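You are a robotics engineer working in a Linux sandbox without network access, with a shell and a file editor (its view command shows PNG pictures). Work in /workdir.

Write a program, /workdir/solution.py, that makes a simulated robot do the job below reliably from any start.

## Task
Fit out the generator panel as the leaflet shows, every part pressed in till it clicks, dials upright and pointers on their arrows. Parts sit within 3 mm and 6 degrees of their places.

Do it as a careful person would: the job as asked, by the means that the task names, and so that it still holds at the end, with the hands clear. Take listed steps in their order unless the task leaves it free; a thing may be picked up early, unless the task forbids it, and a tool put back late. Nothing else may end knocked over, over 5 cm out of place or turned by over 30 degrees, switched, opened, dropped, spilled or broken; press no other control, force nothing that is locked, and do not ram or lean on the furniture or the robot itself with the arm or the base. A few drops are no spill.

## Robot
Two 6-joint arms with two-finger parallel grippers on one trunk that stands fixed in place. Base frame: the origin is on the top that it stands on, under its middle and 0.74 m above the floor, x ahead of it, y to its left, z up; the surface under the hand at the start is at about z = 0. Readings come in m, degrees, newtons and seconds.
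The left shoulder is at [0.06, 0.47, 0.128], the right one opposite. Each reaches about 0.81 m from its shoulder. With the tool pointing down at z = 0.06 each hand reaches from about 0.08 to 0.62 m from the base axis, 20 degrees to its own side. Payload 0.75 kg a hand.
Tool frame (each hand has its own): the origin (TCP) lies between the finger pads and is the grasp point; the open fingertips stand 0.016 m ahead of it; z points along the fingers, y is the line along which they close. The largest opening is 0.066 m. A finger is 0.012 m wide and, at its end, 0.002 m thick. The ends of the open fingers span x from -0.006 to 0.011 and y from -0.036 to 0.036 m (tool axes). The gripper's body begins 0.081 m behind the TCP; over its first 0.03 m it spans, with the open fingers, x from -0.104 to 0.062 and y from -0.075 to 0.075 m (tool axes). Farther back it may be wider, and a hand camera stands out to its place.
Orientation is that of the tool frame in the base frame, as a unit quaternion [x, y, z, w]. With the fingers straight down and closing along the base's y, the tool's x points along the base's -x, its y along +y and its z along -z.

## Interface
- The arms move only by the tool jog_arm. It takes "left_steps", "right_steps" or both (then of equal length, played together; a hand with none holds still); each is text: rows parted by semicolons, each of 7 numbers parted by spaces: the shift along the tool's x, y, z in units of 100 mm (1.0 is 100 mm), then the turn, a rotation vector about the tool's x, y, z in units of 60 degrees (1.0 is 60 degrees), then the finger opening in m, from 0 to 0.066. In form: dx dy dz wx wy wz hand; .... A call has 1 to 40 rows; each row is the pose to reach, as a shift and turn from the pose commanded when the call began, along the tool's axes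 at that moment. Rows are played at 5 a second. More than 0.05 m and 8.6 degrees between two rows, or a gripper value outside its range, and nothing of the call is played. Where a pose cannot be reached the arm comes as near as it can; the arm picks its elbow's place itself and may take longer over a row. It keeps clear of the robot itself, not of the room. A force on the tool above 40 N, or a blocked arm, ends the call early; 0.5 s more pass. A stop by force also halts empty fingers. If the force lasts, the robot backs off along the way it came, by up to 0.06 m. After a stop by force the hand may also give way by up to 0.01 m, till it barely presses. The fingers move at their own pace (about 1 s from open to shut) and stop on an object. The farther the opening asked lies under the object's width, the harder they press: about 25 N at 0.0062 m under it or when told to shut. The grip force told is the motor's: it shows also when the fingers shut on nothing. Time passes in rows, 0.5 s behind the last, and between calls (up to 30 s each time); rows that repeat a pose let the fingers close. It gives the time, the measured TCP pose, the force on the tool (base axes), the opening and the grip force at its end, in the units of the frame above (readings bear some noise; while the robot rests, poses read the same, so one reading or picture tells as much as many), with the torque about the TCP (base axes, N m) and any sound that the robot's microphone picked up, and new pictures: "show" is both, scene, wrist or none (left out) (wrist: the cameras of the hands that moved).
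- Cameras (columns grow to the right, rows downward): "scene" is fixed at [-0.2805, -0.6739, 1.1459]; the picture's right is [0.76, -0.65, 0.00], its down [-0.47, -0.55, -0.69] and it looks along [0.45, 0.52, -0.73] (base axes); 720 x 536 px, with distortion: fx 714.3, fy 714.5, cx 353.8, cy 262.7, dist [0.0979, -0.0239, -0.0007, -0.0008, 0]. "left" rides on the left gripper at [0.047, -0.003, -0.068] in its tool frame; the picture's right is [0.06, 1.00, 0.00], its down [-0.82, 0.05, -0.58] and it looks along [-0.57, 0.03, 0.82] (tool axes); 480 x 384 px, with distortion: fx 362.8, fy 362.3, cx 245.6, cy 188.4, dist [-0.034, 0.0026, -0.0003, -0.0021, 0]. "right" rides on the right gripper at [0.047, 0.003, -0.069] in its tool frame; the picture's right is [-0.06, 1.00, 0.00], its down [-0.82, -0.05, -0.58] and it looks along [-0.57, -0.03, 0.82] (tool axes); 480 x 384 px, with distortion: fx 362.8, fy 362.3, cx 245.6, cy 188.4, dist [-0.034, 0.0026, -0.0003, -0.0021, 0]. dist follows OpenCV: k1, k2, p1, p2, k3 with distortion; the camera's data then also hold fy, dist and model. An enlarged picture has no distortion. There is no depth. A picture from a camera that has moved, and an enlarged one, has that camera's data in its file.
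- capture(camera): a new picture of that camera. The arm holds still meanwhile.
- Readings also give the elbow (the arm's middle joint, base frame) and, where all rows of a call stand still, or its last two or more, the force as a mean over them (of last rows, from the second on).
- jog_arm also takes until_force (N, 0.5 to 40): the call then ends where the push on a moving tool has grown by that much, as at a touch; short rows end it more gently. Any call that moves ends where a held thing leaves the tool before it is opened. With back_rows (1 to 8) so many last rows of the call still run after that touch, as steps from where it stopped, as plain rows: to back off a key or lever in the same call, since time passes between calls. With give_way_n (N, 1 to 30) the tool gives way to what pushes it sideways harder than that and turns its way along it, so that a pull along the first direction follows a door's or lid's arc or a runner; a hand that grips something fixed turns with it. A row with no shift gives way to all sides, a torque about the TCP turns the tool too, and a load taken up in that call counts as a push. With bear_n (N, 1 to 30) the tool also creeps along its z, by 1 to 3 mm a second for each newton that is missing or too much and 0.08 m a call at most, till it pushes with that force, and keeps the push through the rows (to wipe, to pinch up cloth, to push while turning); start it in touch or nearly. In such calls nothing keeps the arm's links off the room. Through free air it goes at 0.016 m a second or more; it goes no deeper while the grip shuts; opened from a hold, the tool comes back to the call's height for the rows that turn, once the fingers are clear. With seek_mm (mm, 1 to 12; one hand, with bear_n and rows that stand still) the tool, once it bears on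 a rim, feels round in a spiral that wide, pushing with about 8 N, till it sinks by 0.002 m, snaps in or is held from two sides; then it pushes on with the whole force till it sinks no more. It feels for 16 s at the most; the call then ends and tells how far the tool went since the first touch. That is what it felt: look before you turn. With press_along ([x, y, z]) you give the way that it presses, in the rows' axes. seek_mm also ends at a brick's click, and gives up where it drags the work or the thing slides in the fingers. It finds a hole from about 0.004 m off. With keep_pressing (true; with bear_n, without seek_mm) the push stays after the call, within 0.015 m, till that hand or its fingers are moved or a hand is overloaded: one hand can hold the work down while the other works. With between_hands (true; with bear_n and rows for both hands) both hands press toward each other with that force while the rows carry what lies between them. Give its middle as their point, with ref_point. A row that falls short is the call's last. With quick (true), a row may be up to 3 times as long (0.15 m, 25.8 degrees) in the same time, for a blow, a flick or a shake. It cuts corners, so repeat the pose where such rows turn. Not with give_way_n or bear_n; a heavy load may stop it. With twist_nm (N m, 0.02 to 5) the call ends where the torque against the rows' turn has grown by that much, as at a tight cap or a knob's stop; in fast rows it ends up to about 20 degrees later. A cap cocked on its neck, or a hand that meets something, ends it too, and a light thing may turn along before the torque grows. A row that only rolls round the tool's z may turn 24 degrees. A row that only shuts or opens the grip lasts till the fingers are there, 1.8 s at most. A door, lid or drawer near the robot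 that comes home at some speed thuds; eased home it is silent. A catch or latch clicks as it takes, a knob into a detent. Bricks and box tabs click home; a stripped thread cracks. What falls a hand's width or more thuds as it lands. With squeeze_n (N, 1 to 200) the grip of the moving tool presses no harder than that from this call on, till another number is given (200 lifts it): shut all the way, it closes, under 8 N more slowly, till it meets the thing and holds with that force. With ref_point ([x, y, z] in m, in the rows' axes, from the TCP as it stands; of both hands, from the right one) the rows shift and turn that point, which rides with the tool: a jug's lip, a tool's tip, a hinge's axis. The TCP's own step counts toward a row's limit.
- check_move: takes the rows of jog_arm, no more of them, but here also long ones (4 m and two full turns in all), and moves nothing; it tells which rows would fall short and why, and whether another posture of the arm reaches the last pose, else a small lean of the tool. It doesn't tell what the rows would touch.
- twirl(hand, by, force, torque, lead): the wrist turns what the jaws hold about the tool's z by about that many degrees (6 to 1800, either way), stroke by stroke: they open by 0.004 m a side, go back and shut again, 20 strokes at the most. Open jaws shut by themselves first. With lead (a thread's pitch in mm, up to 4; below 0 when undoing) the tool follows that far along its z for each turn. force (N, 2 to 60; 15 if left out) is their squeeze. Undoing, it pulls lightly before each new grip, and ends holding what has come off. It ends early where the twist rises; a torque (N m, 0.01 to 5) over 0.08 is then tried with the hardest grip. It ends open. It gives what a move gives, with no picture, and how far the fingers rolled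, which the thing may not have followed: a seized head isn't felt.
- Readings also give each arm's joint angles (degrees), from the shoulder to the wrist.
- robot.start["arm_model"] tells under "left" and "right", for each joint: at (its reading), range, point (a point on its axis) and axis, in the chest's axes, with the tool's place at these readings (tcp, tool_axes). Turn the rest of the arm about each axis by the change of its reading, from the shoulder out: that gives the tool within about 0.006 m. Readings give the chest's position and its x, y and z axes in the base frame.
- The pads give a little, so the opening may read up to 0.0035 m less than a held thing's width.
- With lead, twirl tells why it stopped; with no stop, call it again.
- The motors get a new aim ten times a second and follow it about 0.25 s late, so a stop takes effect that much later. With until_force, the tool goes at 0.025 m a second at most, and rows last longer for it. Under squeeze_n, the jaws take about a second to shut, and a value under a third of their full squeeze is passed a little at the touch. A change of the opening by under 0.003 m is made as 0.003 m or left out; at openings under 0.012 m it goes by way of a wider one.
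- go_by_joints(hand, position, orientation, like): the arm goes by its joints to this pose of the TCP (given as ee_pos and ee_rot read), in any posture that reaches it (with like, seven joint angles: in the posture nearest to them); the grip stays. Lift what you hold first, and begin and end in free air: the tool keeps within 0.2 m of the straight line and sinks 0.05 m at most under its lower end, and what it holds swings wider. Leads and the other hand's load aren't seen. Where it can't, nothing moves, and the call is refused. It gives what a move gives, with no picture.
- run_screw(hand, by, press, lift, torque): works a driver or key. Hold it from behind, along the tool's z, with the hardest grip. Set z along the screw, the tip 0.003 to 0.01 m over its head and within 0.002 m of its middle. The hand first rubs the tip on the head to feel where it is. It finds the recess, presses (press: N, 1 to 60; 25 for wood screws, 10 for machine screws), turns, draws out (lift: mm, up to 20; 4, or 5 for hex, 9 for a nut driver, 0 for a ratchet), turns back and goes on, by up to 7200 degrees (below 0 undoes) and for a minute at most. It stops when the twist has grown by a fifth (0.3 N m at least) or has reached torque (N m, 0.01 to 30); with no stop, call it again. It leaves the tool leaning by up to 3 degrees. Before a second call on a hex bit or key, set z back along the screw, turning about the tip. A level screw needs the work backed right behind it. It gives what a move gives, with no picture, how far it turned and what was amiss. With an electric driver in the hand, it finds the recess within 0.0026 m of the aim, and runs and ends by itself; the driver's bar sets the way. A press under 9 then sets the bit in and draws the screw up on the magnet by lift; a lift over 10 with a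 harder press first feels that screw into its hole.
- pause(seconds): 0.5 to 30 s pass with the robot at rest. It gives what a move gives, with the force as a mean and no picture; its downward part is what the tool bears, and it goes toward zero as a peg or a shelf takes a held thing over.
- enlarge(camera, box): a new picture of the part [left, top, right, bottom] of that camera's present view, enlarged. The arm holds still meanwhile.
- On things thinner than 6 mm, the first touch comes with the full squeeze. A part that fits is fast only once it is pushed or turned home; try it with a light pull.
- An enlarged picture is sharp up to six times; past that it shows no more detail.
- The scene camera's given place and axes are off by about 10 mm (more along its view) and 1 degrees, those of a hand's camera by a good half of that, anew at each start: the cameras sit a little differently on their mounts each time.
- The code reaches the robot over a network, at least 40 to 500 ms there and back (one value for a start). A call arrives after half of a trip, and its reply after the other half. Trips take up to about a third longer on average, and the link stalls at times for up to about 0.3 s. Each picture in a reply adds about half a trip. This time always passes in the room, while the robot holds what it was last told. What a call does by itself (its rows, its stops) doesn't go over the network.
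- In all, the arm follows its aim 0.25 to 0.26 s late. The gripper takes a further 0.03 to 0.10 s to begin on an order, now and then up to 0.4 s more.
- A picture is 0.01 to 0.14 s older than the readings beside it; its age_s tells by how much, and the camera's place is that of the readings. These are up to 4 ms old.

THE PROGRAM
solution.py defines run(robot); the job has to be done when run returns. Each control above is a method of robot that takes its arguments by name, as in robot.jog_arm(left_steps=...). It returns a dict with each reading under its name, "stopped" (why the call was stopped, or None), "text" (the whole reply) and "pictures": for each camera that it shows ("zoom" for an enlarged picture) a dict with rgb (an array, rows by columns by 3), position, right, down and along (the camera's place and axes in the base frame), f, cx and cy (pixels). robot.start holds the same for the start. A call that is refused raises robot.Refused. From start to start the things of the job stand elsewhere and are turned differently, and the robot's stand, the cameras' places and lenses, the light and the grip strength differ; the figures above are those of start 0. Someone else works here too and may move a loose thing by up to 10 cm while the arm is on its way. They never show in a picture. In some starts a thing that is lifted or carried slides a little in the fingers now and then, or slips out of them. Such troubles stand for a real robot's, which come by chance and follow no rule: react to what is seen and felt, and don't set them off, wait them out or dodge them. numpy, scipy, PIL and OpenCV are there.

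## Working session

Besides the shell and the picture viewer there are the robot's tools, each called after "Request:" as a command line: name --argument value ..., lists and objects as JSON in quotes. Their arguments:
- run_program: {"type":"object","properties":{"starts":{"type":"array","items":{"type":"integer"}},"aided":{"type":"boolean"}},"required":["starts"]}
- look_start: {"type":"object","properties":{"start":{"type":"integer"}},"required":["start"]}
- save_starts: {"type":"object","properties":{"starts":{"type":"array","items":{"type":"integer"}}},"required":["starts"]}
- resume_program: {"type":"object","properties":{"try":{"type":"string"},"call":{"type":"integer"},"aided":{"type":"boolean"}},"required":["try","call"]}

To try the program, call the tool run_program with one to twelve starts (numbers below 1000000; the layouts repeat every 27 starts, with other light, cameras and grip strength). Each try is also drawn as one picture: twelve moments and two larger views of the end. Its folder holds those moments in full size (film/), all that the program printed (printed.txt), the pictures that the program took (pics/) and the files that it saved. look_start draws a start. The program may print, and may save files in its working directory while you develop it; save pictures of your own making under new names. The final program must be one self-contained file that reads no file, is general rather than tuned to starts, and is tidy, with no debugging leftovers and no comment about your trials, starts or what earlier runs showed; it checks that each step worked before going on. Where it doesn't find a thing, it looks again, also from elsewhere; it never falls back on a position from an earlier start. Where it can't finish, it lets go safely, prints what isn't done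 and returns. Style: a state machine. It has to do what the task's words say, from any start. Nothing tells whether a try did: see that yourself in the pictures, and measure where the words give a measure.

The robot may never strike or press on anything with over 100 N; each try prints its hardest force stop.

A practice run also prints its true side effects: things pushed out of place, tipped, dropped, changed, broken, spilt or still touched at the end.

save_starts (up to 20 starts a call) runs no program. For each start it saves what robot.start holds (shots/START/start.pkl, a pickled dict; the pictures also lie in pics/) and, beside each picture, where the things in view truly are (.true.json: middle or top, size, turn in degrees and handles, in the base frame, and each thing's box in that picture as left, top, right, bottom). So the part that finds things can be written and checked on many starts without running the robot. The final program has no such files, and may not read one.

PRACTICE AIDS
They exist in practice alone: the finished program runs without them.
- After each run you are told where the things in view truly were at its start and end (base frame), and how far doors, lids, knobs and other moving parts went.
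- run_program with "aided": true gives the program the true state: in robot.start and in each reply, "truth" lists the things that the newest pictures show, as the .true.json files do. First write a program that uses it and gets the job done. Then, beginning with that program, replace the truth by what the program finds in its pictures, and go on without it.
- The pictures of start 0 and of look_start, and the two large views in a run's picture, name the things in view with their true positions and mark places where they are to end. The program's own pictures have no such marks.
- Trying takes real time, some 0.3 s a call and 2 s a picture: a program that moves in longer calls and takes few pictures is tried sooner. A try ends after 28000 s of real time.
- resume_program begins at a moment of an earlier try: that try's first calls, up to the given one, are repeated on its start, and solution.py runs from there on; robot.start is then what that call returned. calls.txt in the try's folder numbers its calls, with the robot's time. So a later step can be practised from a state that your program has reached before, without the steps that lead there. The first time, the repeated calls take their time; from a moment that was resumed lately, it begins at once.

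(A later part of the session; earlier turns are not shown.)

```bash
cd /workdir && cat src/d_parts.py
```

```text
from c_view import *  # build: drop


# --------------------------------------------------------------------- parts

class Face:
    """The marks on a part's top, drawn so far from its middle, and whether they point some way."""

    def __init__(self, paint, half, points=True):
        self.cell, self.points = half * MM / 36, points
        fine = paint(lattice(np.full(2, 36 * self.cell), self.cell / 3) / MM)
        self.sketch = cv2.GaussianBlur(fine.astype(np.float32), (0, 0), 2.5)[::3, ::3].copy()

    def read(self, view, top, span, steps):
        """The angle by which the marks are turned from this pose, and how plainly they show."""
        pose = top
        for reach, step in steps:
            pose, likeness = match(view, self.sketch, self.cell, pose, span,
                                   np.arange(-reach, reach + step / 2, step) * DEG)
        return bearing(pose[:3, 0] @ top[:3, :3]), likeness


def dial(radius, green_to, red_from):
    """A dial whose scale has this radius in mm; its green and red arcs part at these degrees."""
    def paint(places):
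        """The arcs, the ticks, the hub and the needle at rest."""
        away = places[..., :2] / radius + (0, .15)
        out, angle = length(away), (bearing(away) / DEG + 90) % 360 - 90
        tick = 200 - 220 / 6 * np.clip(np.round((200 - angle) * 6 / 220), 0, 6)
        colours = np.full(places.shape, PAINTS['white'])
        colours[(out > .87) & (out < .985) & (angle < 90) & (angle > green_to)] = PAINTS['green']
        colours[(out > .87) & (out < .985) & (angle < red_from) & (angle > -20)] = PAINTS['red']
        lines = (out * np.abs(angle - tick) * DEG < .024) & (out < 1)
        colours[lines & ((out > .77) | (tick == 200)) | (out < .146)] = PAINTS['black']
        return colours
    return Face(paint, 16)


def pointer(body, stripe):
    """A knob's top with its stripe."""
    def paint(places):
        marked = (np.abs(places[..., :1]) < 1.2) & (places[..., 1:2] > 0)
        return np.where(marked, PAINTS[stripe], PAINTS[body])
    return Face(paint, 8.5)


def grille(first, pitch):
    """Bright rings on black: the first one's radius and their pitch, in mm."""
    def paint(places):
        bright = np.cos(2 * np.pi * (length(places[..., :2]) - first) / pitch) > 0
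        return np.where(bright[..., None], PAINTS['steel'], PAINTS['black'])
    return Face(paint, 9, points=False)


class Kind:
    """A kind of part. Its z axis points out of the panel, its y axis up a dial or along a pointer.

    In mm: `pinch` is the height at which it is held; `mouth` and `seat` are the heights of its
    foot over the panel as it enters and when it is home. `tilts` are the degrees at which it
    can rest, the usual one first, and `face` is given where it has marks on its top.
    """

    def __init__(self, name, solid, pinch, mouth, seat, tilts, face=None):
        self.name, self.solid, self.face, self.points = name, solid, face, face and face.points
        self.pinch, self.mouth, self.seat = np.array([0, 0, pinch * MM]), mouth * MM, seat * MM
        self.tilts, self.lying = np.array(tilts) * DEG, sorted(tilts)[1]
        self.middle = np.array([0, 0, solid.height / 2])
        self.width = 2 * np.interp(pinch * MM + np.arange(-4, 5) * MM, solid.z, solid.r).max()
        self.attitudes = np.array([turn(2, azimuth) @ turn(1, tilt) for tilt in self.tilts
                                   for azimuth in self.azimuths(tilt)])

    def azimuths(self, tilt):
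        """The turns on the table that tell apart how the part looks at this tilt."""
        if 0 < tilt < np.pi:
            return np.arange(0, 360, 20) * DEG
        return np.arange(0, 90, 10 if self.solid.square else 90) * DEG

    def oriented(self, view, pose, steps=((180, 12), (8, 2))):
        """The pose turned as the part's face shows it, and how plainly that shows."""
        angle, likeness = self.face.read(view, pose @ frame(2 * self.middle), 1.2 * MM, steps)
        return pose @ frame(axes=turn(2, self.squared(angle))), likeness

    def squared(self, angle):
        """The nearest turn about its axis that leaves the part's shape as it is."""
        return np.round(angle / (np.pi / 2)) * np.pi / 2 if self.solid.square else angle

    def resting(self, place, axes):
        """Poses with these axes that have the middle over the place and the lowest point on it."""
        lowest = (self.solid.rims[0] @ axes[..., 2, :, None]).min((-1, -2))
        return frame(place - axes @ self.middle * (1, 1, 0) - lowest[..., None] * UP, axes)


def lens(colour):
    paint = 'opal' if colour == 'white' else colour
    solid = Solid((0, 14.1, paint), (18.5, 14.1, paint), (26.2, 12.5, paint), (29, 0, paint))
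    return Kind(f'{colour} lens', solid, pinch=14, mouth=10, seat=.5, tilts=(0, 90, 170))


def button(paint):
    solid = Solid((0, 10.85, paint), (19.7, 10.85, paint), (19.7, 14.5, 'steel'),
                  (24.2, 14.5, 'steel'), (24.2, 13.5, 'steel'), (32.1, 13.5, paint), (33, 0, paint))
    return Kind(f'{paint} button', solid, pinch=27.5, mouth=0, seat=-20, tilts=(83, 0, 180))


def knob(paint, stripe):
    solid = Solid((0, 14.5, paint), (1.5, 14.5, paint), (1.5, 12.1, paint), (16.9, 12.1, paint),
                  (18.2, 11.1, paint), (18.2, 0, paint))
    return Kind(f'{paint} knob', solid, pinch=11, mouth=15, seat=1.8, tilts=(0, 97, 180),
                face=pointer(paint, stripe))


METER = Kind(
    'speed meter',
    Solid((0, 21.9, 'black'), (28.3, 21.9, 'black'), (28.3, 23.8, 'black'), (38.5, 23.8, 'black'),
          (39.3, 20.6, 'black'), (39.3, 0, 'white'), square=True),
    pinch=35.5, mouth=0, seat=-28, tilts=(0, 86, 180), face=dial(16.4, 22, 15))
GAUGE = Kind(
    'oil gauge',
    Solid((0, 22.6, 'steel'), (27.7, 22.6, 'steel'), (27.7, 26, 'steel'), (38.2, 26, 'steel'),
          (39.1, 22.2, 'steel'), (39.1, 0, 'white')),
    pinch=35, mouth=0, seat=-28, tilts=(0, 83, 180), face=dial(17.8, 38, 30))
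BUZZER = Kind(
    'buzzer',
    Solid((0, 11, 'black'), (19.4, 11, 'black'), (19.4, 15, 'black'), (31.5, 15, 'black'),
          *((33.2, r, 'steel') for r in (11.8, 9.95, 7.75, 5.9, 3.7, 0))),
    pinch=27.5, mouth=0, seat=-20, tilts=(0, 78, 180), face=grille(2.8, 4.05))
MUSHROOM = Kind(
    'mushroom button',
    Solid((0, 10.9, 'black'), (19.9, 10.9, 'black'), (19.9, 14.4, 'black'), (32.7, 14.4, 'black'),
          (32.7, 19.9, 'red'), (42.8, 19.9, 'red'), (48, 0, 'red')),
    pinch=36, mouth=0, seat=-20, tilts=(0, 75, 170))
BULB = Kind(
    'bulb',
    Solid((0, 5.5, 'steel'), (1, 6.3, 'steel'), (11.75, 6.5, 'steel'), (22.25, 6.5, 'white'),
          (23.65, 4.1, 'white'), (24, 0, 'yellow')),
    pinch=18.5, mouth=10, seat=0, tilts=(90, 0, 180))

# The leaflet's steps in their order: each part with its place on the panel, in mm.
KIT = [*zip((METER, GAUGE, BUZZER, MUSHROOM), (hole[:2] for hole in HOLES)),
       *((BULB, (x, LAMP_ROW)) for x in COLUMNS),
       *zip(map(lens, ('white', 'green', 'orange', 'red')), ((x, LAMP_ROW) for x in COLUMNS)),
       *zip(map(button, ('blue', 'green', 'red', 'yellow')), (hole[:2] for hole in HOLES[4:])),
       *zip((knob('black', 'white'), knob('grey', 'red')), SHAFTS)]


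# ------------------------------------------------------------- finding parts

# How far a paint may differ: in its tint, and in the logarithm of its brightness down and up.
LEEWAY = {'table': (.05, .4, .25), 'shade': (.05, .25, .3), 'panel': (.06, .35, .25),
          'black': (.15, 9, .5), 'grey': (.08, .35, .3), 'steel': (.15, .7, 9),
          'white': (.09, .22, 9), 'opal': (.09, .24, 9)}
BRIGHT_LEEWAY = (.13, .7, .45)
STRIKING_PAINTS = 'black', 'white', 'opal', 'red', 'orange', 'yellow', 'green', 'blue'
LIKELY, SURE = .2, .3  # scores of sightings
LOW_ODDS, MORE_ODDS = .65, .25  # that a part lies at an unusual tilt, and more once it may have


@functools.cache
def paint_table():
    """How much every colour, in steps of 4, looks like each paint."""
    def split(colours):
        top = colours.max(-1, keepdims=True) + 10
        return (colours + 10) / top, np.log(top[..., 0])

    tints, levels = split(np.float32(np.moveaxis(np.mgrid[2:256:4, 2:256:4, 2:256:4], 0, -1)))
    likeness = []
    for paint, colour in PAINTS.items():
        (tint, level), (off, down, up) = split(np.array(colour)), LEEWAY.get(paint, BRIGHT_LEEWAY)
        misfit = ((length(tints - tint) / off) ** 2
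                  + ((levels - level) / np.where(levels < level, down, up)) ** 2)
        likeness.append((255 * np.exp(-misfit / 2)).astype(np.uint8))
    return np.stack(likeness, -1)


class Sighting:
    """A part at rest somewhere, and how well a picture bore that out (0 to 1)."""

    def __init__(self, kind, pose, score):
        self.kind, self.pose, self.score = kind, pose, score
        self.middle = carry(pose, kind.middle)[0]
        self.outline = carry(pose, kind.solid.rims[0])
        self.is_on_panel = self.middle[2] > PANEL_TOP

    def overlaps(self, other, margin=0.):
        least = .46 * (self.kind.width + other.kind.width)
        return length(self.middle - other.middle) < least + margin

    def agrees_with(self, other):
        leeway = (12 if self.is_on_panel else 30) * DEG
        return (self.kind is other.kind and length(self.middle - other.middle) < 8 * MM
                and self.pose[:3, 2] @ other.pose[:3, 2] > np.cos(leeway))


class Finder:
    """Finds parts in one view.

    `table` is the table's colour as that camera shows it. `upset` holds the kinds of which a
    part may have fallen, each with the odds that it lies at an unusual tilt.
    """

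    def __init__(self, view, table, panel, upset=()):
        self.view, self.panel, self.upset = view, panel, dict(upset)
        self.colours = view.rgb * np.float32(PAINTS['table'] / table)
        blurred = cv2.GaussianBlur(self.colours, (0, 0), 1.2)
        slope = np.hypot(cv2.Sobel(blurred, -1, 1, 0), cv2.Sobel(blurred, -1, 0, 1)).max(2) / 8
        lit, shaded, top = (self.liken(blurred)[..., PAINT_NUMBER[paint]] > 40
                            for paint in ('table', 'shade', 'panel'))
        on_panel = view.hull(carry(panel.pose, panel.corners))
        lit, smooth = np.where(on_panel, top, lit), (slope < 2.2) * view.clear
        plain = opened(smooth * lit, 7) | opened(smooth * (lit | (shaded > on_panel)), 15)
        patches = cv2.connectedComponents(plain, connectivity=4)[1]
        sizes = np.bincount(patches.ravel(), lit.ravel())
        self.bare = plain * (sizes > (45 * MM * view.focal / view.eye[2]) ** 2)[patches]
        self.ground = (lit | top * cv2.dilate(view.hull(panel.box()), disc(9))
                       | shaded * cv2.dilate(self.bare, disc(9))).astype(np.float32)
        self.likeness = self.liken(self.colours)
        self.likeness[self.bare > 0] //= 3
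        for points in [carry(panel.pose, rim) for rim in panel.rims] + panel.bodies():
            self.likeness[view.hull(points) > 0] //= 2

    @staticmethod
    def liken(colours):
        return paint_table()[tuple(np.moveaxis(np.clip(colours // 4, 0, 63).astype(int), -1, 0))]

    def skin(self, kind, poses):
        """The patches of the part at these poses, and the area of each that shows."""
        toward = (self.view.eye - carry(poses, kind.middle)) @ poses[..., :3, :3]
        outlooks = (toward[..., 0, :] @ OUTLOOKS.T).argmax(-1)
        return carry(poses, kind.solid.skin[0]), kind.solid.areas[outlooks]

    def likeness_at(self, kind, points):
        """How much each patch looks like its paint, and whether it is in view."""
        pixels = self.view.project(points)
        column, row = np.moveaxis(
            np.clip(pixels + .5, 0, np.array(self.ground.shape[::-1]) - 1).astype(int), -1, 0)
        return self.likeness[row, column, kind.solid.skin[2]] / 255, self.view.sees(pixels)

    def paint_score(self, kind, poses):
        """How well each paint that should show does show."""
        points, areas = self.skin(kind, poses)
        (likeness, in_view), paints = self.likeness_at(kind, points), kind.solid.skin[2]
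        seen, members = areas * in_view, paints[:, None] == np.unique(paints)
        totals = seen @ members + 1e-12
        means = (seen * likeness) @ members / totals
        weights = totals ** .7 / (totals ** .7).sum(-1, keepdims=True)
        showing = np.minimum(1, seen.sum(-1) / areas.sum(-1) + .2)
        return ((means + .03) ** weights).prod(-1) * showing ** 2

    def odds(self, kind, poses):
        """A discount on poses in which the part is not at its usual tilt."""
        rise = poses[..., 2, 2]
        usual = np.select([np.abs(rise - np.cos(kind.tilts[0])) < .1, rise > .99], [1, .9])
        return np.maximum(usual, self.upset.get(kind, LOW_ODDS))

    def free_share(self, pixels):
        """The share of bare table or panel at these pixels."""
        seen = self.view.sees(pixels)
        return sample(self.ground, pixels)[seen].sum() / (seen.sum() + 1)

    def score(self, kind, pose):
        """The product of how well the paints, the edges and the surroundings bear the part out."""
        _, pixels, normals = self.view.trace(kind.solid, pose)
        hull = cv2.convexHull(np.float32(self.view.project(carry(pose, kind.solid.rims[0]))))[:, 0]
        outer = np.array([cv2.pointPolygonTest(hull, pixel, True) < 1 for pixel in pixels.tolist()])
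        if outer.sum() < 8:
            return 0.
        edges = np.average(self.view.agreement(pixels, normals), weights=1 + 2 * outer)
        halo = pixels[outer] + unit(pixels[outer] - hull.mean(0)) * (
            3 * MM * self.view.focal / length(pose[:3, 3] - self.view.eye))
        in_view = min(1, self.view.sees(hull).mean() + .15)
        return (np.sqrt(self.paint_score(kind, pose)) * edges * (.2 + .8 * self.free_share(halo))
                * in_view * self.odds(kind, pose))

    def is_reversed(self, kind, pose):
        """Whether this is a bulb that lies the other way round, which its outline does not tell.

        Of its ends only the glass one is yellow, and from the side the glass is the paler half.
        """
        toward = unit((self.view.eye - carry(pose, kind.middle)[0]) @ pose[:3, :3])
        end_on = abs(toward[2]) > .6
        if end_on:
            points = 2 * MM * circle(8) + 2 * kind.middle * (toward[2] > 0)
        else:
            flank = turn(2, bearing(toward) + np.arange(-60, 61, 10) * DEG)[..., 0]
            heights = np.add.outer((2.5, 14), np.linspace(0, 7, 6)) * MM
            points = heights[..., None, None] * UP + kind.solid.radius * flank
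        pixels = self.view.project(carry(pose, points))
        if kind is not BULB or not self.view.sees(pixels).all():
            return False
        colours = sample(self.colours, pixels) / PAINTS['table']
        if end_on:
            red, _, blue = np.median(colours, 0)
            return (red > 1.35 * blue) != (toward[2] > 0)
        base, glass = np.quantile(colours.mean(-1), .25, (1, 2))
        return glass < base

    def settle(self, kind, pose):
        """Slide and turn the part on its ground till it lies where the picture shows it."""
        view, pivot = self.view, carry(pose, kind.pinch)[0]
        turns = kind.solid.square or abs(pose[2, 2]) < .999
        poses = swung(pose, pivot, turn(2, np.arange(-30, 31, 5) * DEG if turns else [0]))
        reach = int(np.clip(4.5 * MM * view.focal / length(pivot - view.eye), 4, 11))
        _, pose, shift = view.best_shift(kind.solid, poses, reach)
        pose = frame(view.meet(view.project(pivot) + shift, pivot[2]) - pivot) @ pose
        leeway = doubt((4, 4, .5), (.01, .01, 4 if turns else .01))
        pose = view.fit(kind.solid, pose, leeway, (2, 2, 2))[0]
        if self.is_reversed(kind, pose):
            pose = pose @ frame(2 * kind.middle, turn(0, np.pi))
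        return self.sighting(kind, pose)

    def sighting(self, kind, pose):
        """The sighting of a part at this pose, turned as its face shows."""
        score = self.score(kind, pose)
        if kind.face and pose[2, 2] > .8 and score > LIKELY:
            pose, likeness = kind.oriented(self.view, pose)
            score *= min(1, .3 + likeness)
        return Sighting(kind, pose, score)

    def cocked(self, kind, x, y, half, square):
        """The best sighting of a part that leans in any way in this hole of the panel.

        Of many random poses, those breed that match the paints, lie low and clear the hole's rim.
        """
        mouth, back = self.panel.pose @ frame((x * MM, y * MM, 0)), frame(-kind.middle)
        dice = np.random.default_rng(0)
        poses = frame(dice.normal(.7 * kind.middle, 4 * MM, (2000, 3)), Rotation.from_euler(
            'zyz', dice.uniform(0, (360, 100, 360), (2000, 3)), degrees=True).as_matrix())
        for spread, count in ((1, 80), (.75, 66), (.55, 50), (0, 40)):
            points, areas = self.skin(kind, mouth @ poses @ back)
            likeness, in_view = self.likeness_at(kind, points)
            likeness = (areas * in_view * (points[..., 2] > PANEL_TOP) * (likeness - .3)).sum(1)
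            rims = carry(poses @ back, kind.solid.rims[0]) / MM
            outside = np.linalg.norm(rims[..., :2], np.inf if square else 2, -1) - half
            clash = np.minimum(outside, -rims[..., 2]).max(1)
            costs = clash ** 2 / 100 + 5 * poses[:, 2, 3] - likeness / areas.sum(1).mean()
            best = poses[costs.argsort()[:count]]
            young = np.repeat(best, 400 // count, 0)
            changes = dice.normal(0, spread * doubt(3, 10), (len(young), 6))
            poses = np.vstack([best, nudged(young, changes)])
        tries = [self.view.best_shift(kind.solid, pose[None], 6) for pose in mouth @ best @ back]
        fits = [self.view.fit(kind.solid, self.view.shifted(pose, pose[:3, 3], shift), doubt(4, 8),
                              (6, 4, 3, 2, 2))[0]
                for _, pose, shift in sorted(tries, key=lambda entry: -entry[0])[:10]]
        return self.sighting(kind, max(fits, key=lambda pose: self.score(kind, pose)))

    def snags(self, kind, found):
        """The open holes in view that such a part may be stuck in, and where else it half shows."""
        fitted = [pose[:2, 3] / MM for _, pose in self.panel.fitted]
        for x, y, half, square in HOLES:
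            mouth = carry(self.panel.pose, np.array([x, y, 0]) * MM)[0]
            if (half * MM > kind.solid.r[1] and self.view.sees(self.view.project(mouth))
                    and all(length(place - (x, y)) > 1 for place in fitted)):
                yield x, y, half, square
        for part in best_of(found):
            if part.kind is kind and part.is_on_panel and LIKELY / 2 < part.score < SURE:
                yield *carry(inverse(self.panel.pose), part.middle)[0, :2] / MM, 0, False

    def blobs(self, region):
        """Patches of one paint, or of anything but table: the paint's numbers, middle and area."""
        masks = [(list(PAINT_NUMBER.values()), self.bare == 0)]
        masks += [([PAINT_NUMBER[paint]], self.likeness[..., PAINT_NUMBER[paint]] > 90)
                  for paint in STRIKING_PAINTS]
        bridge = 2 * int(5 * MM * self.view.focal / self.view.eye[2]) + 1
        for paints, mask in masks:
            mask = cv2.morphologyEx(opened(mask * region, 3), cv2.MORPH_CLOSE, disc(bridge))
            for contour in cv2.findContours(mask, cv2.RETR_LIST, cv2.CHAIN_APPROX_SIMPLE)[0]:
                moments = cv2.moments(contour)
                area = moments['m00']
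                if area > 25 and cv2.contourArea(contour, True) < 0:
                    yield paints, np.array([moments['m10'], moments['m01']]) / area, area

    def guesses(self, kind, paints, pixel, area, ground):
        """Scored poses at which the part's patches of these paints would make the blob."""
        place = self.view.meet(pixel, ground + kind.middle[2]) * (1, 1, 0) + ground * UP
        poses = kind.resting(place, kind.attitudes)
        points, areas = self.skin(kind, poses)
        areas = areas * np.isin(kind.solid.skin[2], paints) + 1e-12
        middles = np.einsum('np,npk->nk', areas, points) / areas.sum(1)[:, None]
        poses = frame(self.view.meet(pixel, middles[:, 2:]) - middles) @ poses
        ratio = np.maximum(areas.sum(1) / area, area / areas.sum(1))
        scores = self.paint_score(kind, poses) / np.sqrt(ratio) * np.sqrt(self.odds(kind, poses))
        return zip(scores, itertools.repeat(kind), poses)

    def explain(self, kinds, region):
        """Sightings of these kinds that may account for the blobs in this region of the picture."""
        view = self.view
        for paints, pixel, size in self.blobs(region):
            ground = PANEL_TOP * self.panel.covers(view.meet(pixel, PANEL_TOP + 10 * MM))
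            scale = length(view.meet(pixel, ground + 15 * MM) - view.eye) / view.focal
            area = size * scale ** 2 / length(view.rays(pixel)) ** 3
            ring = pixel + circle(24)[:, :2] * (np.sqrt(area / np.pi) + 12 * MM) / scale
            if not (6 * MM) ** 2 < area < (80 * MM) ** 2 or self.free_share(ring) < .3:
                continue
            guesses = [guess for kind in kinds if np.isin(kind.solid.skin[2], paints).any()
                       for guess in self.guesses(kind, paints, pixel, area, ground)]
            tried = []
            for score, kind, pose in sorted(guesses, key=lambda guess: -guess[0]):
                if score < .25 or len(tried) == 5:
                    break
                if not any(kind is other and pose[:3, 2] @ axis > .8 for other, axis in tried):
                    tried.append((kind, pose[:3, 2]))
                    yield self.settle(kind, pose)

    def find(self, kinds, expected=()):
        """Sightings of these kinds, on the table or on the panel; rivals for one thing included."""
        found = [self.settle(part.kind, part.pose) for part in expected
                 if part.kind in kinds and self.view.sees(self.view.project(part.middle))]
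        found += self.explain(kinds, self.view.clear)
        for kind in self.upset:
            others = sum(self.view.hull(part.outline) for part in found
                         if part.kind is not kind and part.score > SURE)
            found += self.explain([kind], self.view.clear * (others == 0))
            found += [self.cocked(kind, *snag) for snag in self.snags(kind, found)]
        found = best_of(sighting for sighting in found if sighting.score > LIKELY)
        return [part for rank, part in enumerate(found)
                if not any(self.hidden(part, better.outline) and not better.overlaps(part)
                           for better in found[:rank])]

    def hidden(self, part, points):
        """Whether the part's middle shows within the convex body round the points."""
        return sample(self.view.hull(points), self.view.project(part.middle)) > 0

    def doubt_of(self, part):
        """The factor by which to lower the score of an earlier sighting that was not repeated."""
        pixels = self.view.project(part.outline)
        if sample(self.bare, pixels, cv2.BORDER_CONSTANT).mean() > .8:
            return 0
        in_view = self.view.sees(pixels).all() and unit(self.view.eye - part.middle)[2] > .8
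        return .8 if in_view and not self.hidden(part, self.panel.box()) else 1


def best_of(sightings):
    """The best sighting of each kind at each place."""
    kept = []
    for sighting in sorted(sightings, key=lambda sighting: -sighting.score):
        if not any(other.kind is sighting.kind and other.overlaps(sighting) for other in kept):
            kept.append(sighting)
    return kept


def share_out(sightings, kinds):
    """The sightings that together best account for these parts, with one part to a thing."""
    things = []
    for sighting in sorted(sightings, key=lambda sighting: -sighting.score):
        rivals = next((rivals for rivals in things if rivals[0].overlaps(sighting)), None)
        if rivals is None:
            things.append(rivals := [])
        rivals.append(sighting)
    table = [[next((rival for rival in rivals if rival.kind is kind), None) for rivals in things]
             for kind in kinds]
    gains = np.array([[entry.score ** 2 if entry else 0 for entry in row] for row in table])
    pairs = zip(*linear_sum_assignment(gains.reshape(len(kinds), len(things)), maximize=True))
    return [table[row][column] for row, column in pairs if table[row][column]]
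```

```bash
cd /workdir && cat src/h_scene.py && sed -n 1,60p src/b_shapes.py
```

```text
from g_plan import *  # build: drop


# ------------------------------------------------------- knowing the work top

FIRST_LOOK = np.array([.3, .14, PANEL_TOP])  # the middle of the table's part that both arms reach


def levelled(view, pose):
    """The pose of a panel that stands flat on the table and shows as if it were at this one."""
    return frame(view.meet(view.project(pose[:3, 3]), PANEL_TOP), turn(2, bearing(pose[:3, 0])))


class Bench:
    """The two arms and all that their cameras have found. One arm is out, the other parked."""

    def __init__(self, robot):
        self.arms = {side: Arm(robot, side) for side in SHOULDER}
        self.arm, self.dice = self.arms['right'], np.random.default_rng(0)
        self.panel, self.clutter = Panel(), Clutter()
        self.loose, self.sightings, self.on_table = [kind for kind, _ in KIT], [], []
        self.upset = {}  # the odds that the part in work has fallen, by its kind

    @property
    def clicks(self):
        return sum(arm.clicks for arm in self.arms.values())

    def parts(self):
        """Where the loose parts most likely are."""
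        return share_out(self.sightings, self.loose)

    def forget(self, part):
        self.sightings = [other for other in self.sightings if not other.overlaps(part)]

    def room(self, without=None):
        """All that stands in the arms' way, but for one part."""
        heights = self.clutter.heights()
        if self.panel.pose is not None:
            for points in [carry(self.panel.pose, self.panel.corners)] + self.panel.bodies():
                stamp(heights, points)
        parts = self.parts()
        strays = [stray for stray in self.sightings
                  if not any(stray.overlaps(part, 15 * MM) for part in parts)]
        for part in parts + strays:
            if not (without and part.overlaps(without)):
                stamp(heights, part.outline)
        return Room(heights)

    def free_spots(self, room, kind):
        """Places with room for the part, between things that are known to stand on the table."""
        known = [shoulder[:2] for shoulder in SHOULDER.values()] + self.on_table
        hull = cv2.convexHull(np.float32(known))
        spots = PLACES[::12, ::12].reshape(-1, 3).astype(float)
        spots = spots[room.gap(spots) > kind.solid.radius + 22 * MM]
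        return spots[[cv2.pointPolygonTest(hull, spot[:2].tolist(), True) > .02 for spot in spots]]

    def go(self, room, joints):
        self.arm.follow(route(room, self.arm, joints)[1:])

    def park(self, room):
        home = frame(SHOULDER[self.arm.side] + (.2, 0, .11), tool_axes(0.))
        self.go(room, joints_for(self.arm.side, home))

    def use(self, room, side):
        """Make this arm the one that is out."""
        if side != self.arm.side:
            self.park(room)
            self.arm = self.arms[side]

    def views(self, room, targets, distances, leans, sides=SHOULDER):
        """Pictures of the targets, each from another direction than those before."""
        options = [(side, joints, camera) for side in sides for distance in distances
                   for joints, camera in zip(*self.arms[side].viewpoints(
                       room, targets, distance, leans, self.dice.random()))]
        if not options:
            return
        sides, joints, cameras = map(np.array, zip(*options))
        toward = unit(cameras[:, :3, 3] - np.mean(targets, 0))
        sight = room.gap(np.mean(targets, 0) + np.c_[[.035, .05, .07, .1]] * toward[:, None]).min(1)
        costs = np.abs(np.arccos(toward[:, 2]) / DEG - 20) / 6 + 8 * np.exp(-sight / (12 * MM))
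        while True:
            efforts = np.where(sides == self.arm.side, self.arm.effort(joints), 8)
            best = np.argmin(costs + efforts)
            self.use(room, str(sides[best]))
            if not len(self.arm.load):
                self.arm.grip = WIDE_OPEN
            self.go(room, joints[best])
            costs = costs + 20 * np.exp(-length(toward - toward[best]) / .3)
            yield self.arm.look()

    def find_panel(self):
        """Look over the middle of the table till the panel is found."""
        room, targets = self.room(), FIRST_LOOK + lattice(np.full(2, .05), .05).reshape(-1, 3)
        for view in itertools.islice(self.views(room, targets, (.4,), (15, 25, 35), ['left']), 5):
            pose = match_panel(view, self.panel, frame(FIRST_LOOK), .22, np.arange(0, 360, 5) * DEG)
            leeway = doubt((20, 20, 15), (3, 3, 5))
            pose, _, share = view.fit(self.panel, pose, leeway, WIDE_SEARCH[1:])
            log('overview', share, pose[:3, 3] / MM)  # dev
            if share > .6:
                self.panel.pose = levelled(view, pose)
                return
        raise Trouble('the panel was not found')

    def relocate_panel(self):
        """Look whether the panel has been moved, and if so where to."""
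        panel, targets = self.panel, [self.panel.pose[:3, 3]]
        views = self.views(self.room(), targets, (.26, .32), (0, 15, 30), [self.arm.side])
        for view in itertools.islice(views, 4):
            self.arm.hide_load(view)
            pose = match_panel(view, panel, panel.pose, .13, np.arange(-45, 46, 3) * DEG)
            pose, _, share = view.fit(panel, pose, doubt((15, 15, 3), (1, 1, 3)), WIDE_SEARCH)
            log('relocate', 'share %.2f' % share, change_to(pose, panel.pose) / doubt(1, 1))  # dev
            if share > .6:
                pose = levelled(view, pose)
                moves = carry(pose, panel.corners) - carry(panel.pose, panel.corners)
                if length(moves).max() > 3 * MM:
                    panel.pose = pose
                return
        raise Trouble('the panel was not found again')

    def calibrate(self, side, records):
        """Learn the arm's errors, and the table's colour, from views of the panel."""
        room, arm, used, colours = self.room(), self.arms[side], [], []
        self.use(room, side)
        targets = carry(self.panel.pose, lattice(np.array([.07, .03]), .035).reshape(-1, 3)[::2])
        around = PLACES[::4, ::4].reshape(-1, 3)
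        around = around[self.panel.covers(around, .09) & ~self.panel.covers(around, .04)]
        for _ in range(10):
            joints, cameras = map(np.concatenate, zip(*(
                arm.viewpoints(room, targets, distance, (-15, 0, 15, 30))
                for distance in ((.2, .24, .29) if used else (.27, .32)))))
            novelty = np.min([length((joints - other) * (2, 1.5, 1, 1.5, 1, .5))
                              for other in used] or [0], 0)
            steepness = -cameras[:, 2, 2] * (3 if used else 15)
            used.append(joints[np.argmax(3 * novelty + steepness - arm.effort(joints) / 2)])
            self.go(room, used[-1])
            view = arm.look()
            pose = match_panel(view, self.panel, self.panel.pose, .07, np.arange(-6, 7, 2) * DEG)
            pose, information, share = view.fit(self.panel, pose, doubt(15, 3), WIDE_SEARCH)
            log('calibrate', side, 'share %.2f' % share, change_to(pose, self.panel.pose) / doubt(1, 1))  # dev
            if share > .6:
                spread = inverse(information) + np.diag(doubt(.3, .15) ** 2)
                weight = np.linalg.cholesky(inverse(spread)).T
                records.append((side, arm.read, inverse(view.pose) @ pose, weight))
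                self.panel.pose = calibrate(self.arms, records, self.panel.pose)
                pixels = view.project(around)
                colours.append(sample(view.rgb, pixels[view.sees(pixels)]))
            if len(colours) == 6:
                arm.table = np.median(np.vstack(colours), 0)
                return
        raise Trouble(f'the {side} hand did not get enough clear views of the panel')

    def is_credible(self, part):
        """On the panel a sighting has to be sure, and clear of what is known to stand there."""
        place = carry(inverse(self.panel.pose), part.middle)[0]
        belongs = any(kind is part.kind and length(place[:2] / MM - at) < 10 for kind, at in KIT)
        known = self.panel.fitted if belongs else self.panel.standing
        return (all(length(place[:2] - pose[:2, 3]) > 10 * MM for _, pose in known)
                and (place[2] < 0 or part.score > SURE))

    def study(self, view, expected=()):
        """Take in the parts and the bare table that the view shows."""
        finder = Finder(view, self.arm.table, self.panel, self.upset)
        found = finder.find(dict.fromkeys(self.loose), [*self.sightings, *expected])
        found = [part for part in found if self.is_credible(part)]
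        for old in self.sightings:
            again = max((new.score for new in found if new.kind is old.kind and new.overlaps(old)),
                        default=0)
            old.score *= 0 if again > .75 * old.score else 1 if again else finder.doubt_of(old)
        self.sightings = best_of(found + [old for old in self.sightings if old.score > LIKELY])
        bare = finder.bare * (1 - view.hull(self.panel.box()))
        margin = disc(2 * int(9 * MM * view.focal / view.eye[2]) + 1)
        for part in set(found) & set(self.parts()):
            bare |= cv2.dilate(view.hull(part.outline), margin)
        self.clutter.carve(view, bare, finder.likeness[..., PAINT_NUMBER['white']] > 100)
        self.clutter.upper_bound[self.panel.covers(PLACES, 22 * MM)] = 0
        log('study', self.arm.side, [(p.kind.name, round(float(p.score), 2), round(float(p.pose[2, 2]), 1)) for p in found if p in self.parts()])  # dev
        return found, bare

    def table_spots(self):
        """Places all over the table, as far as the arms reach."""
        spots = PLACES[56:330:12, 160:540:12].reshape(-1, 3).astype(float)
        near = np.min([length((spots - at)[:, :2]) for at in SHOULDER.values()], 0) < .67
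        return spots[near & (mounts()[cells(spots)] == 0) & ~self.panel.covers(spots, 10 * MM)]

    def sweeps(self, centre):
        """Sweeps of ever wider circles round the place, on the table and on the panel."""
        top = carry(self.panel.pose, lattice(PANEL_HALF - 15 * MM, .03).reshape(-1, 3))
        spots = np.vstack([self.table_spots(), top])
        away = np.zeros(len(spots)) if centre is None else length((spots - centre)[:, :2])
        for inner, outer in ((0, .13), (.13, .28), (.28, np.inf)):
            ring = spots[(away >= inner) & (away < outer)]
            if len(ring):
                yield from self.sweep(ring, 1)

    def sweep(self, spots, least):
        """Study view after view till fewer than `least` of the spots remain to be had in one.

        A spot is done once it has shown as bare, or has been in view from two directions.
        """
        room, options, spots = self.room(), [], spots.astype(np.float32)
        jitter = *self.dice.uniform(-.03, .03, 2), 0
        targets = PLACES[70:340:28, 170:540:28].reshape(-1, 3) + jitter
        targets = targets[length(targets[:, None] - spots).min(1) < .1]
        for side, arm in self.arms.items():
            viewpoints = arm.viewpoints(room, targets, .3, (-15, 0, 18, 35), self.dice.random())
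            options += [(side, joints, camera, arm.would_see(camera, spots))
                        for joints, camera in zip(*viewpoints)]
        if not options:
            return
        sides, joints, cameras, covered = map(np.array, zip(*options))
        needs = np.ones(len(spots))
        while True:
            gains = covered @ needs
            efforts = np.where(sides == self.arm.side, self.arm.effort(joints), 10)
            best = np.argmax(gains * (gains >= least) / (efforts + 4))
            if gains[best] < least:
                return
            self.use(room, str(sides[best]))
            self.arm.grip = WIDE_OPEN
            self.go(room, joints[best])
            view = self.arm.look()
            bare = self.study(view)[1]
            done = covered[best].copy()
            in_doubt = sample(bare, view.project(spots[done])) == 0
            needs[done] = np.maximum(needs[done] - .5, 0) * in_doubt
            covered[np.ix_(length(cameras[:, :3, 3] - view.eye) < .12, done)] = False
            covered[best] = False
            yield
from a_geometry import *  # build: drop


# -------------------------------------------------------------------- shapes

# Typical colours on a table that shows as PAINTS['table'].
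PAINTS = {'table': (95, 105, 112), 'shade': (47, 51, 54), 'panel': (128, 158, 148),
          'hole': (60, 72, 68), 'black': (45, 47, 50), 'grey': (108, 110, 115),
          'steel': (120, 124, 128), 'white': (186, 186, 181), 'opal': (162, 162, 159),
          'red': (148, 46, 45), 'orange': (178, 94, 43), 'yellow': (165, 135, 38),
          'green': (40, 110, 57), 'blue': (38, 69, 138)}
PAINT_NUMBER = {paint: number for number, paint in enumerate(PAINTS)}

# Directions spread evenly over all sides.
RISES = np.linspace(-1, 1, 400)
OUTLOOKS = (turn(2, 2.39996 * np.arange(400)) @ turn(1, np.arccos(RISES)))[..., 2]


class Solid:
    """A round or square body, given by rows of (height, half width, paint up to there) in mm."""

    def __init__(self, *profile, square=False):
        self.z = np.array([0] + [row[0] for row in profile]) * MM
        self.r = np.array([0] + [row[1] for row in profile]) * MM
        self.paints = [row[2] for row in profile]
        self.square, self.height, self.radius = square, self.z.max(), self.r.max()
        rings = [self.ring(z, r) for z, r in zip(self.z, self.r) if r > 0]
        self.rims = tuple(np.vstack(column) for column in zip(*rings))
        self.skin = tuple(np.concatenate(column) for column in zip(*self.patches()))

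    def ring(self, z, r, spacing=2.5 * MM):
        """Points round the body at one height, and the way the ring runs at each."""
        out = circle(4 * int(np.clip(1.6 * r / spacing, 3, 14)))
        along = out @ turn(2, -np.pi / 2)
        if self.square:
            out = out / np.abs(out).max(1, keepdims=True)
            along = np.trunc(along / np.abs(along).max(1, keepdims=True))
        return out * r + (0, 0, z), along

    def patches(self):
        """Points on the surface, their normals (as long as their areas) and their paints."""
        for z0, z1, r0, r1, paint in zip(self.z, self.z[1:], self.r, self.r[1:], self.paints):
            slant = np.hypot(z1 - z0, r1 - r0)
            count = 1 + int(slant / (5 * MM))
            for share in (np.arange(count) + .5) / count:
                r = r0 + share * (r1 - r0)
                points, along = self.ring(z0 + share * (z1 - z0), r, 5 * MM)
                normals = along @ turn(2, np.pi / 2) * (z1 - z0) + (0, 0, r0 - r1)
                girth = r * (8 if self.square else 2 * np.pi)
                yield (points, normals * girth / count / len(points),
                       np.full(len(points), PAINT_NUMBER[paint]))

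    def contains(self, points):
        across = np.abs(points[..., :2]).max(-1) if self.square else length(points[..., :2])
        return across < np.interp(points[..., 2], self.z, self.r, left=0, right=0) - .2 * MM

    def hides(self, points, eye):
        steps = np.geomspace(.8 * MM, 90 * MM, 26)[:, None]
        return self.contains(points[:, None] + steps * unit(eye - points)[:, None]).any(1)
```

```bash
cd /workdir && cat dev/sur.py dev/t_sur2.py dev/mk_sur.py dev/harness.py dev/build.py
```

```text
from kept import *; import sol,time
sol.log=lambda *a:None; cv2.setNumThreads(1)
D=pickle.load(open('/workdir/dev/sur.pkl','rb'))
def views(d):
    for n,p,side,pose,tool,opening,table in d['views']:
        v=View(pic(p),pose)
        for h in Fingers(opening).hulls: v.cover(carry(tool,h),3)
        v.table,v.tool,v.side,v.n=table,tool,side,n; yield v
def panel_of(d): p=Panel(); p.pose=d['panel']; return p
# replay all surveys -> /tmp/sur_<tag>.pkl ; prints misses, wrong kinds, strays
from sur import *
from multiprocessing import Pool
import types,collections
def one(d):
    b=Bench.__new__(Bench); b.panel=panel_of(d); b.clutter=Clutter(); b.clutter.carve=lambda *a:None; b.loose=[k for k,_ in KIT]; b.sightings=[]; b.upset={}; per=[]
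    for v in views(d):
        b.arm=types.SimpleNamespace(table=v.table,side=v.side); f=b.study(v)[0]; per+=[(v.n,p.kind.name,p.middle,p.score,p.pose[2,2]) for p in f]
    return d['start'],[(p.kind.name,p.middle,p.score,p.pose[2,2]) for p in b.parts()],per
def report(R):
    miss=collections.Counter(); riv=collections.defaultdict(list); true=collections.defaultdict(list); stray=collections.defaultdict(list)
    for (st,P,per),d in zip(R,D):
        at=lambda m:min([(length((m-c)[:2]),n) for n,c in d['truth']])
        for n,c in d['truth']:
            if not any(n==k and length((m-c)[:2])<.016 for k,m,*_ in P): miss[n]+=1
        w=[(k,'is',at(m)[1],round(float(s),2)) for k,m,s,_ in P if at(m)[0]<.012 and at(m)[1]!=k]
        if w: print(st,'WRONG',w)
        for _,k,m,s,up in per:
            e,n=at(m); (stray[k] if e>.016 else true[k] if n==k else riv[k,n]).append(s)
    print('missed',dict(miss))
    print('true',{k:(len(v),round(float(np.median(v)),2)) for k,v in true.items()})
    print('rivals>.27',sorted([(sum(np.array(v)>.27).item(),round(float(max(v)),2),k) for k,v in riv.items() if max(v)>.27],reverse=True))
    print('strays',{k:(len(v),round(float(np.median(v)),2)) for k,v in stray.items()})
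if __name__=='__main__':
    R=Pool(2).map(one,D,1); pickle.dump(R,open('/tmp/sur_%s.pkl'%sys.argv[1],'wb')); report(R)
# survey views of every start that was run, with the truth -> sur.pkl
from t_sur import *
import re
runs={}
for r in sorted(glob.glob('/workdir/runs/0[34]*')):
    if os.path.exists(r+'/keep.pkl') and re.match(r'\[[0-2] ',open(r+'/log.txt').read(9)): runs.setdefault(int(r.split('start')[1]),[]).append(r)
D=[]
for st,rs in sorted(runs.items()):
    for run in rs[::-1]:
        try:
            R=Run(run); n1=R.S[1][0]; job=R.job(n1); b=job.bench
        except Exception as e: print(run,repr(e)[:80]); continue
        ns=[int(l[1:].split()[0]) for l in open(run+'/log.txt') if ' study ' in l]; ns=[n for n in ns if n<=n1]
        D.append(dict(start=st,run=run,panel=b.panel.pose,views=[(n,*R.V[n]) for n in ns],found=[(p.kind.name,p.middle,p.score) for p in b.parts()])); break
K={}
for d in D:
    for name,m,s in d['found']:
        if name in('black knob','grey knob','yellow button'): K.setdefault((d['start']%27,name),[]).append((s,m))
for d in D:
    tr=[(k.name,c) for k,c in truth(d['start'])]
    for name in ('black knob','grey knob','yellow button'):
        if name not in [t[0] for t in tr] and (d['start']%27,name) in K: tr.append((name,max(K[d['start']%27,name],key=lambda e:e[0])[1]))
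    d['truth']=tr
pickle.dump(D,open('sur.pkl','wb')); print(len(D),[(d['start'],len(d['views']),len(d['truth'])) for d in D])
for d in D:
    miss=[n for n,c in d['truth'] if not any(n==f and length(m-c)<.015 for f,m,s in d['found'])]
    if miss: print(d['start'],'missed',miss)


# ---- development harness (never part of the final file)
import pickle as _pk, time as _tm, traceback as _tb, builtins as _bi, io as _io, zlib as _zl, os as _os, resource as _rs
_T0 = _tm.time(); _LOG = None; _REC = None; _OPT = {}
cv2.setNumThreads(1)
def log(*a):
    if _LOG: _bi.print('[%d %.0fs]' % (_REC.n, _REC.t), *a, file=_LOG, flush=True)
def print(*a):
    log('PRINT', *a)
    if not _LOG or not str(a[0]).startswith('Trouble'): _bi.print(*a)
_SHARED = {('k', k.name): k for k, _ in KIT}; _SHARED.update({('s', k.name): k.solid for k, _ in KIT}); _SHARED.update({'holder': HOLDER, 'shaft': SHAFT})
def _dump(obj):
    ids = {id(v): k for k, v in _SHARED.items()}
    class P(_pk.Pickler):
        def persistent_id(s, o):
            if id(o) in ids: return ids[id(o)]
            if o is _REC: return 'robot'
            if _REC and o is _REC.Refused: return 'refused'
            n = type(o).__name__
            if n in ('generator', 'chain'): return 'none'
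            if n == 'View': return ('view', o.pose, o.focal, o.centre, np.packbits(o.clear > .5))
            if n in ('Leg', 'Landing'): return ('tuple', n, tuple(o))
            if n in ('Job', 'Bench', 'Arm', 'Panel', 'Clutter', 'Step', 'Sighting', 'type') and isinstance(o, type) and o.__name__ in globals() and o.__module__ == Job.__module__: return ('class', o.__name__)
    f = _io.BytesIO(); P(f, 4).dump(obj); return _zl.compress(f.getvalue(), 3)
def _load(data):
    class U(_pk.Unpickler):
        def persistent_load(s, k):
            if k == 'robot': return _REC
            if k == 'refused': return _REC.Refused if _REC else Trouble
            if k == 'none': return None
            if k[0] == 'view':
                v = View(dict(rgb=np.zeros((384, 480, 3), 'u1'), f=k[2], cx=k[3][0], cy=k[3][1]), k[1]); v.clear = np.unpackbits(k[4]).reshape(384, 480).astype('f4'); return v
            if k[0] == 'tuple': return globals()[k[1]](*k[2])
            if k[0] == 'class': return globals()[k[1]]
            return _SHARED[k]
    return U(_io.BytesIO(_zl.decompress(data))).load()
class _Stop(BaseException): pass
def checkpoint(job, state):
    log('== ' + state.__name__, job.steps[0].kind.name if job.steps else '', 'cpu %.0f' % _tm.process_time())
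    with open('states.pkl', 'ab') as f: _pk.dump((_REC.n, state.__name__, _dump(job)), f)
    if _OPT.get('hook'): exec(_OPT['hook'], globals(), dict(job=job, state=state))
    if job.prepared and len(job.steps) <= 18 - _OPT.get('steps', 99) or _REC.t > _OPT.get('until', 1e9): raise _Stop()
def keep(tag, view, body, pose):
    with open('keep.pkl', 'ab') as f: _pk.dump((_REC.n, tag, getattr(body, 'name', 'panel'), pose), f)
_look = Arm.look
def _looked(arm):
    v = _look(arm)
    with open('keep.pkl', 'ab') as f: _pk.dump((_REC.n, 'view', arm.side, (v.pose, arm.tool, arm.opening, arm.table)), f)
    return v
Arm.look = _looked
class _Recorder:
    def __init__(s, robot):
        s.robot, s.start, s.Refused, s.n, s.t = robot, robot.start, robot.Refused, 0, 0
        s.f = open('rec.pkl', 'wb'); _pk.dump(robot.start, s.f)
    def __getattr__(s, name):
        def call(**k):
            r = getattr(s.robot, name)(**k); s.n += 1; s.t = r.get('time_s', s.t)
            lean = {a: b for a, b in r.items() if a != 'pictures'}
            lean['pictures'] = {c: {a: b for a, b in p.items() if a != 'rgb'} for c, p in r.get('pictures', {}).items()}
            _pk.dump((name, k, lean), s.f); s.f.flush()
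            odd = [l for l in r['text'].split('\n') if l and not l.startswith(('time_s', 'left_', 'right_', 'chest', 'left joints', 'right joints', 'stops so far'))]
            if name != 'enlarge' and (odd or r.get('stopped')): log('   <', name, ' | '.join(odd)[:330])
            return r
        return call
def _states(run):
    f = open(run + '/states.pkl', 'rb')
    try:
        while 1: yield _pk.load(f)
    except EOFError: pass
def run(robot):
    global _LOG, _REC
    np.set_printoptions(suppress=True, precision=2, linewidth=200)
    _LOG = open('log.txt', 'w'); _REC = _Recorder(robot)
    try:
        if _OPT.get('resume'):
            n, name, data = [e for e in _states('/workdir/' + _OPT['resume'][0]) if e[0] == _OPT['resume'][1]][0]
            _REC.n = n; job = _load(data); exec(_OPT.get('setup', ''), globals(), dict(job=job)); job.run(getattr(job, _OPT.get('state', name)))
        else:
            job = Job(_REC); exec(_OPT.get('setup', ''), globals(), dict(job=job)); job.run(job.prepare)
    except _Stop: pass
    except Exception as e:
        log(_tb.format_exc()); _bi.print('CRASH', repr(e)[:200])
    log('real %.0f s, cpu %.0f s, %d MB' % (_tm.time() - _T0, _tm.process_time(), _rs.getrusage(0).ru_maxrss / 1e3))
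def _drops(job, leans, height, spare=.05):
    job.dropped = []
    def wrap(f):
        def g(job):
            kind = job.step.kind
            if kind.name in job.dropped: return f(job)
            job.dropped.append(kind.name); b = job.bench; room = b.room(); arm = job.arm
            spots = b.free_spots(room, kind); spots = spots[room.gap(spots) > spare]
            axes = tool_axes(HEADINGS[:, None], np.array([np.random.default_rng(int(b.panel.pose[0, 3] * 1e6) + len(job.dropped)).choice(leans)]) * DEG).reshape(-1, 3, 3)
            tools = frame(spots[:, None] + (0, 0, height), axes).reshape(-1, 4, 4); j, m = arm.solve(tools); j = j[m > 3 * DEG]
            j = j[room.clearance(arm.side, j, .066, arm.load) > .015]
            if not len(j): return f(job)
            b.go(room, j[np.argmin(arm.effort(j))]); grip = arm.grip; arm.set_grip(.066); arm.set_grip(.066); arm.set_grip(grip)
            raise Trouble('TESTDROP')
        g.__name__ = f.__name__; return g
    Job.insert, Job.set_down = wrap(Job.insert), wrap(Job.set_down)
def _drops2(job, share=.6):
    job.dropped = []
    f = Job.insert
    def insert(job):
        kind = job.step.kind
        if kind.name in job.dropped: return f(job)
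        job.dropped.append(kind.name); b = job.bench; room = b.room(); arm = job.arm; job.seen = b.panel.pose
        dice = np.random.default_rng(int(b.panel.pose[0, 3] * 1e6) + len(job.dropped))
        goal = job.socket_pose(kind.mouth)
        if dice.random() < share: goal = nudged(goal, doubt((4, 4, 8), (6, 6, 8)) * dice.uniform(-1, 1, 6) - doubt((0, 0, 6), 0))
        else:
            spot = carry(b.panel.pose, np.r_[PANEL_HALF * dice.uniform(-.9, .9, 2), 0])[0]
            other = frame((*(spot - job.socket_middle())[:2], .012)) @ goal
            goal = other if arm.solve(raised(other, HOVER))[1] > 3 * DEG else goal
        job.hover(room, goal); grip = arm.grip; arm.set_grip(.066); arm.set_grip(.066); arm.set_grip(grip)
        raise Trouble('TESTDROP %s' % (carry(inverse(b.panel.pose @ job.step.seat), job.held.pose[:3, 3])[0] / MM).round())
    Job.insert = insert
# build.py -> final file; build.py "dict(steps=3,resume=('runs/..',n))" -> with harness
import sys,glob
dev=len(sys.argv)>1
s=''.join(''.join(l for l in open(f) if '# build: drop' not in l and (dev or not l.rstrip().endswith('# dev'))) for f in sorted(glob.glob('/workdir/src/*.py')))
if dev:
    s+=open('/workdir/dev/harness.py').read(); open('/workdir/dev/sol.py','w').write(s); s+='_OPT.update(%r)\n'%eval(sys.argv[1])
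open('/workdir/solution.py','w').write(s); compile(s,'solution.py','exec'); print(len(s.splitlines()),'lines')
```

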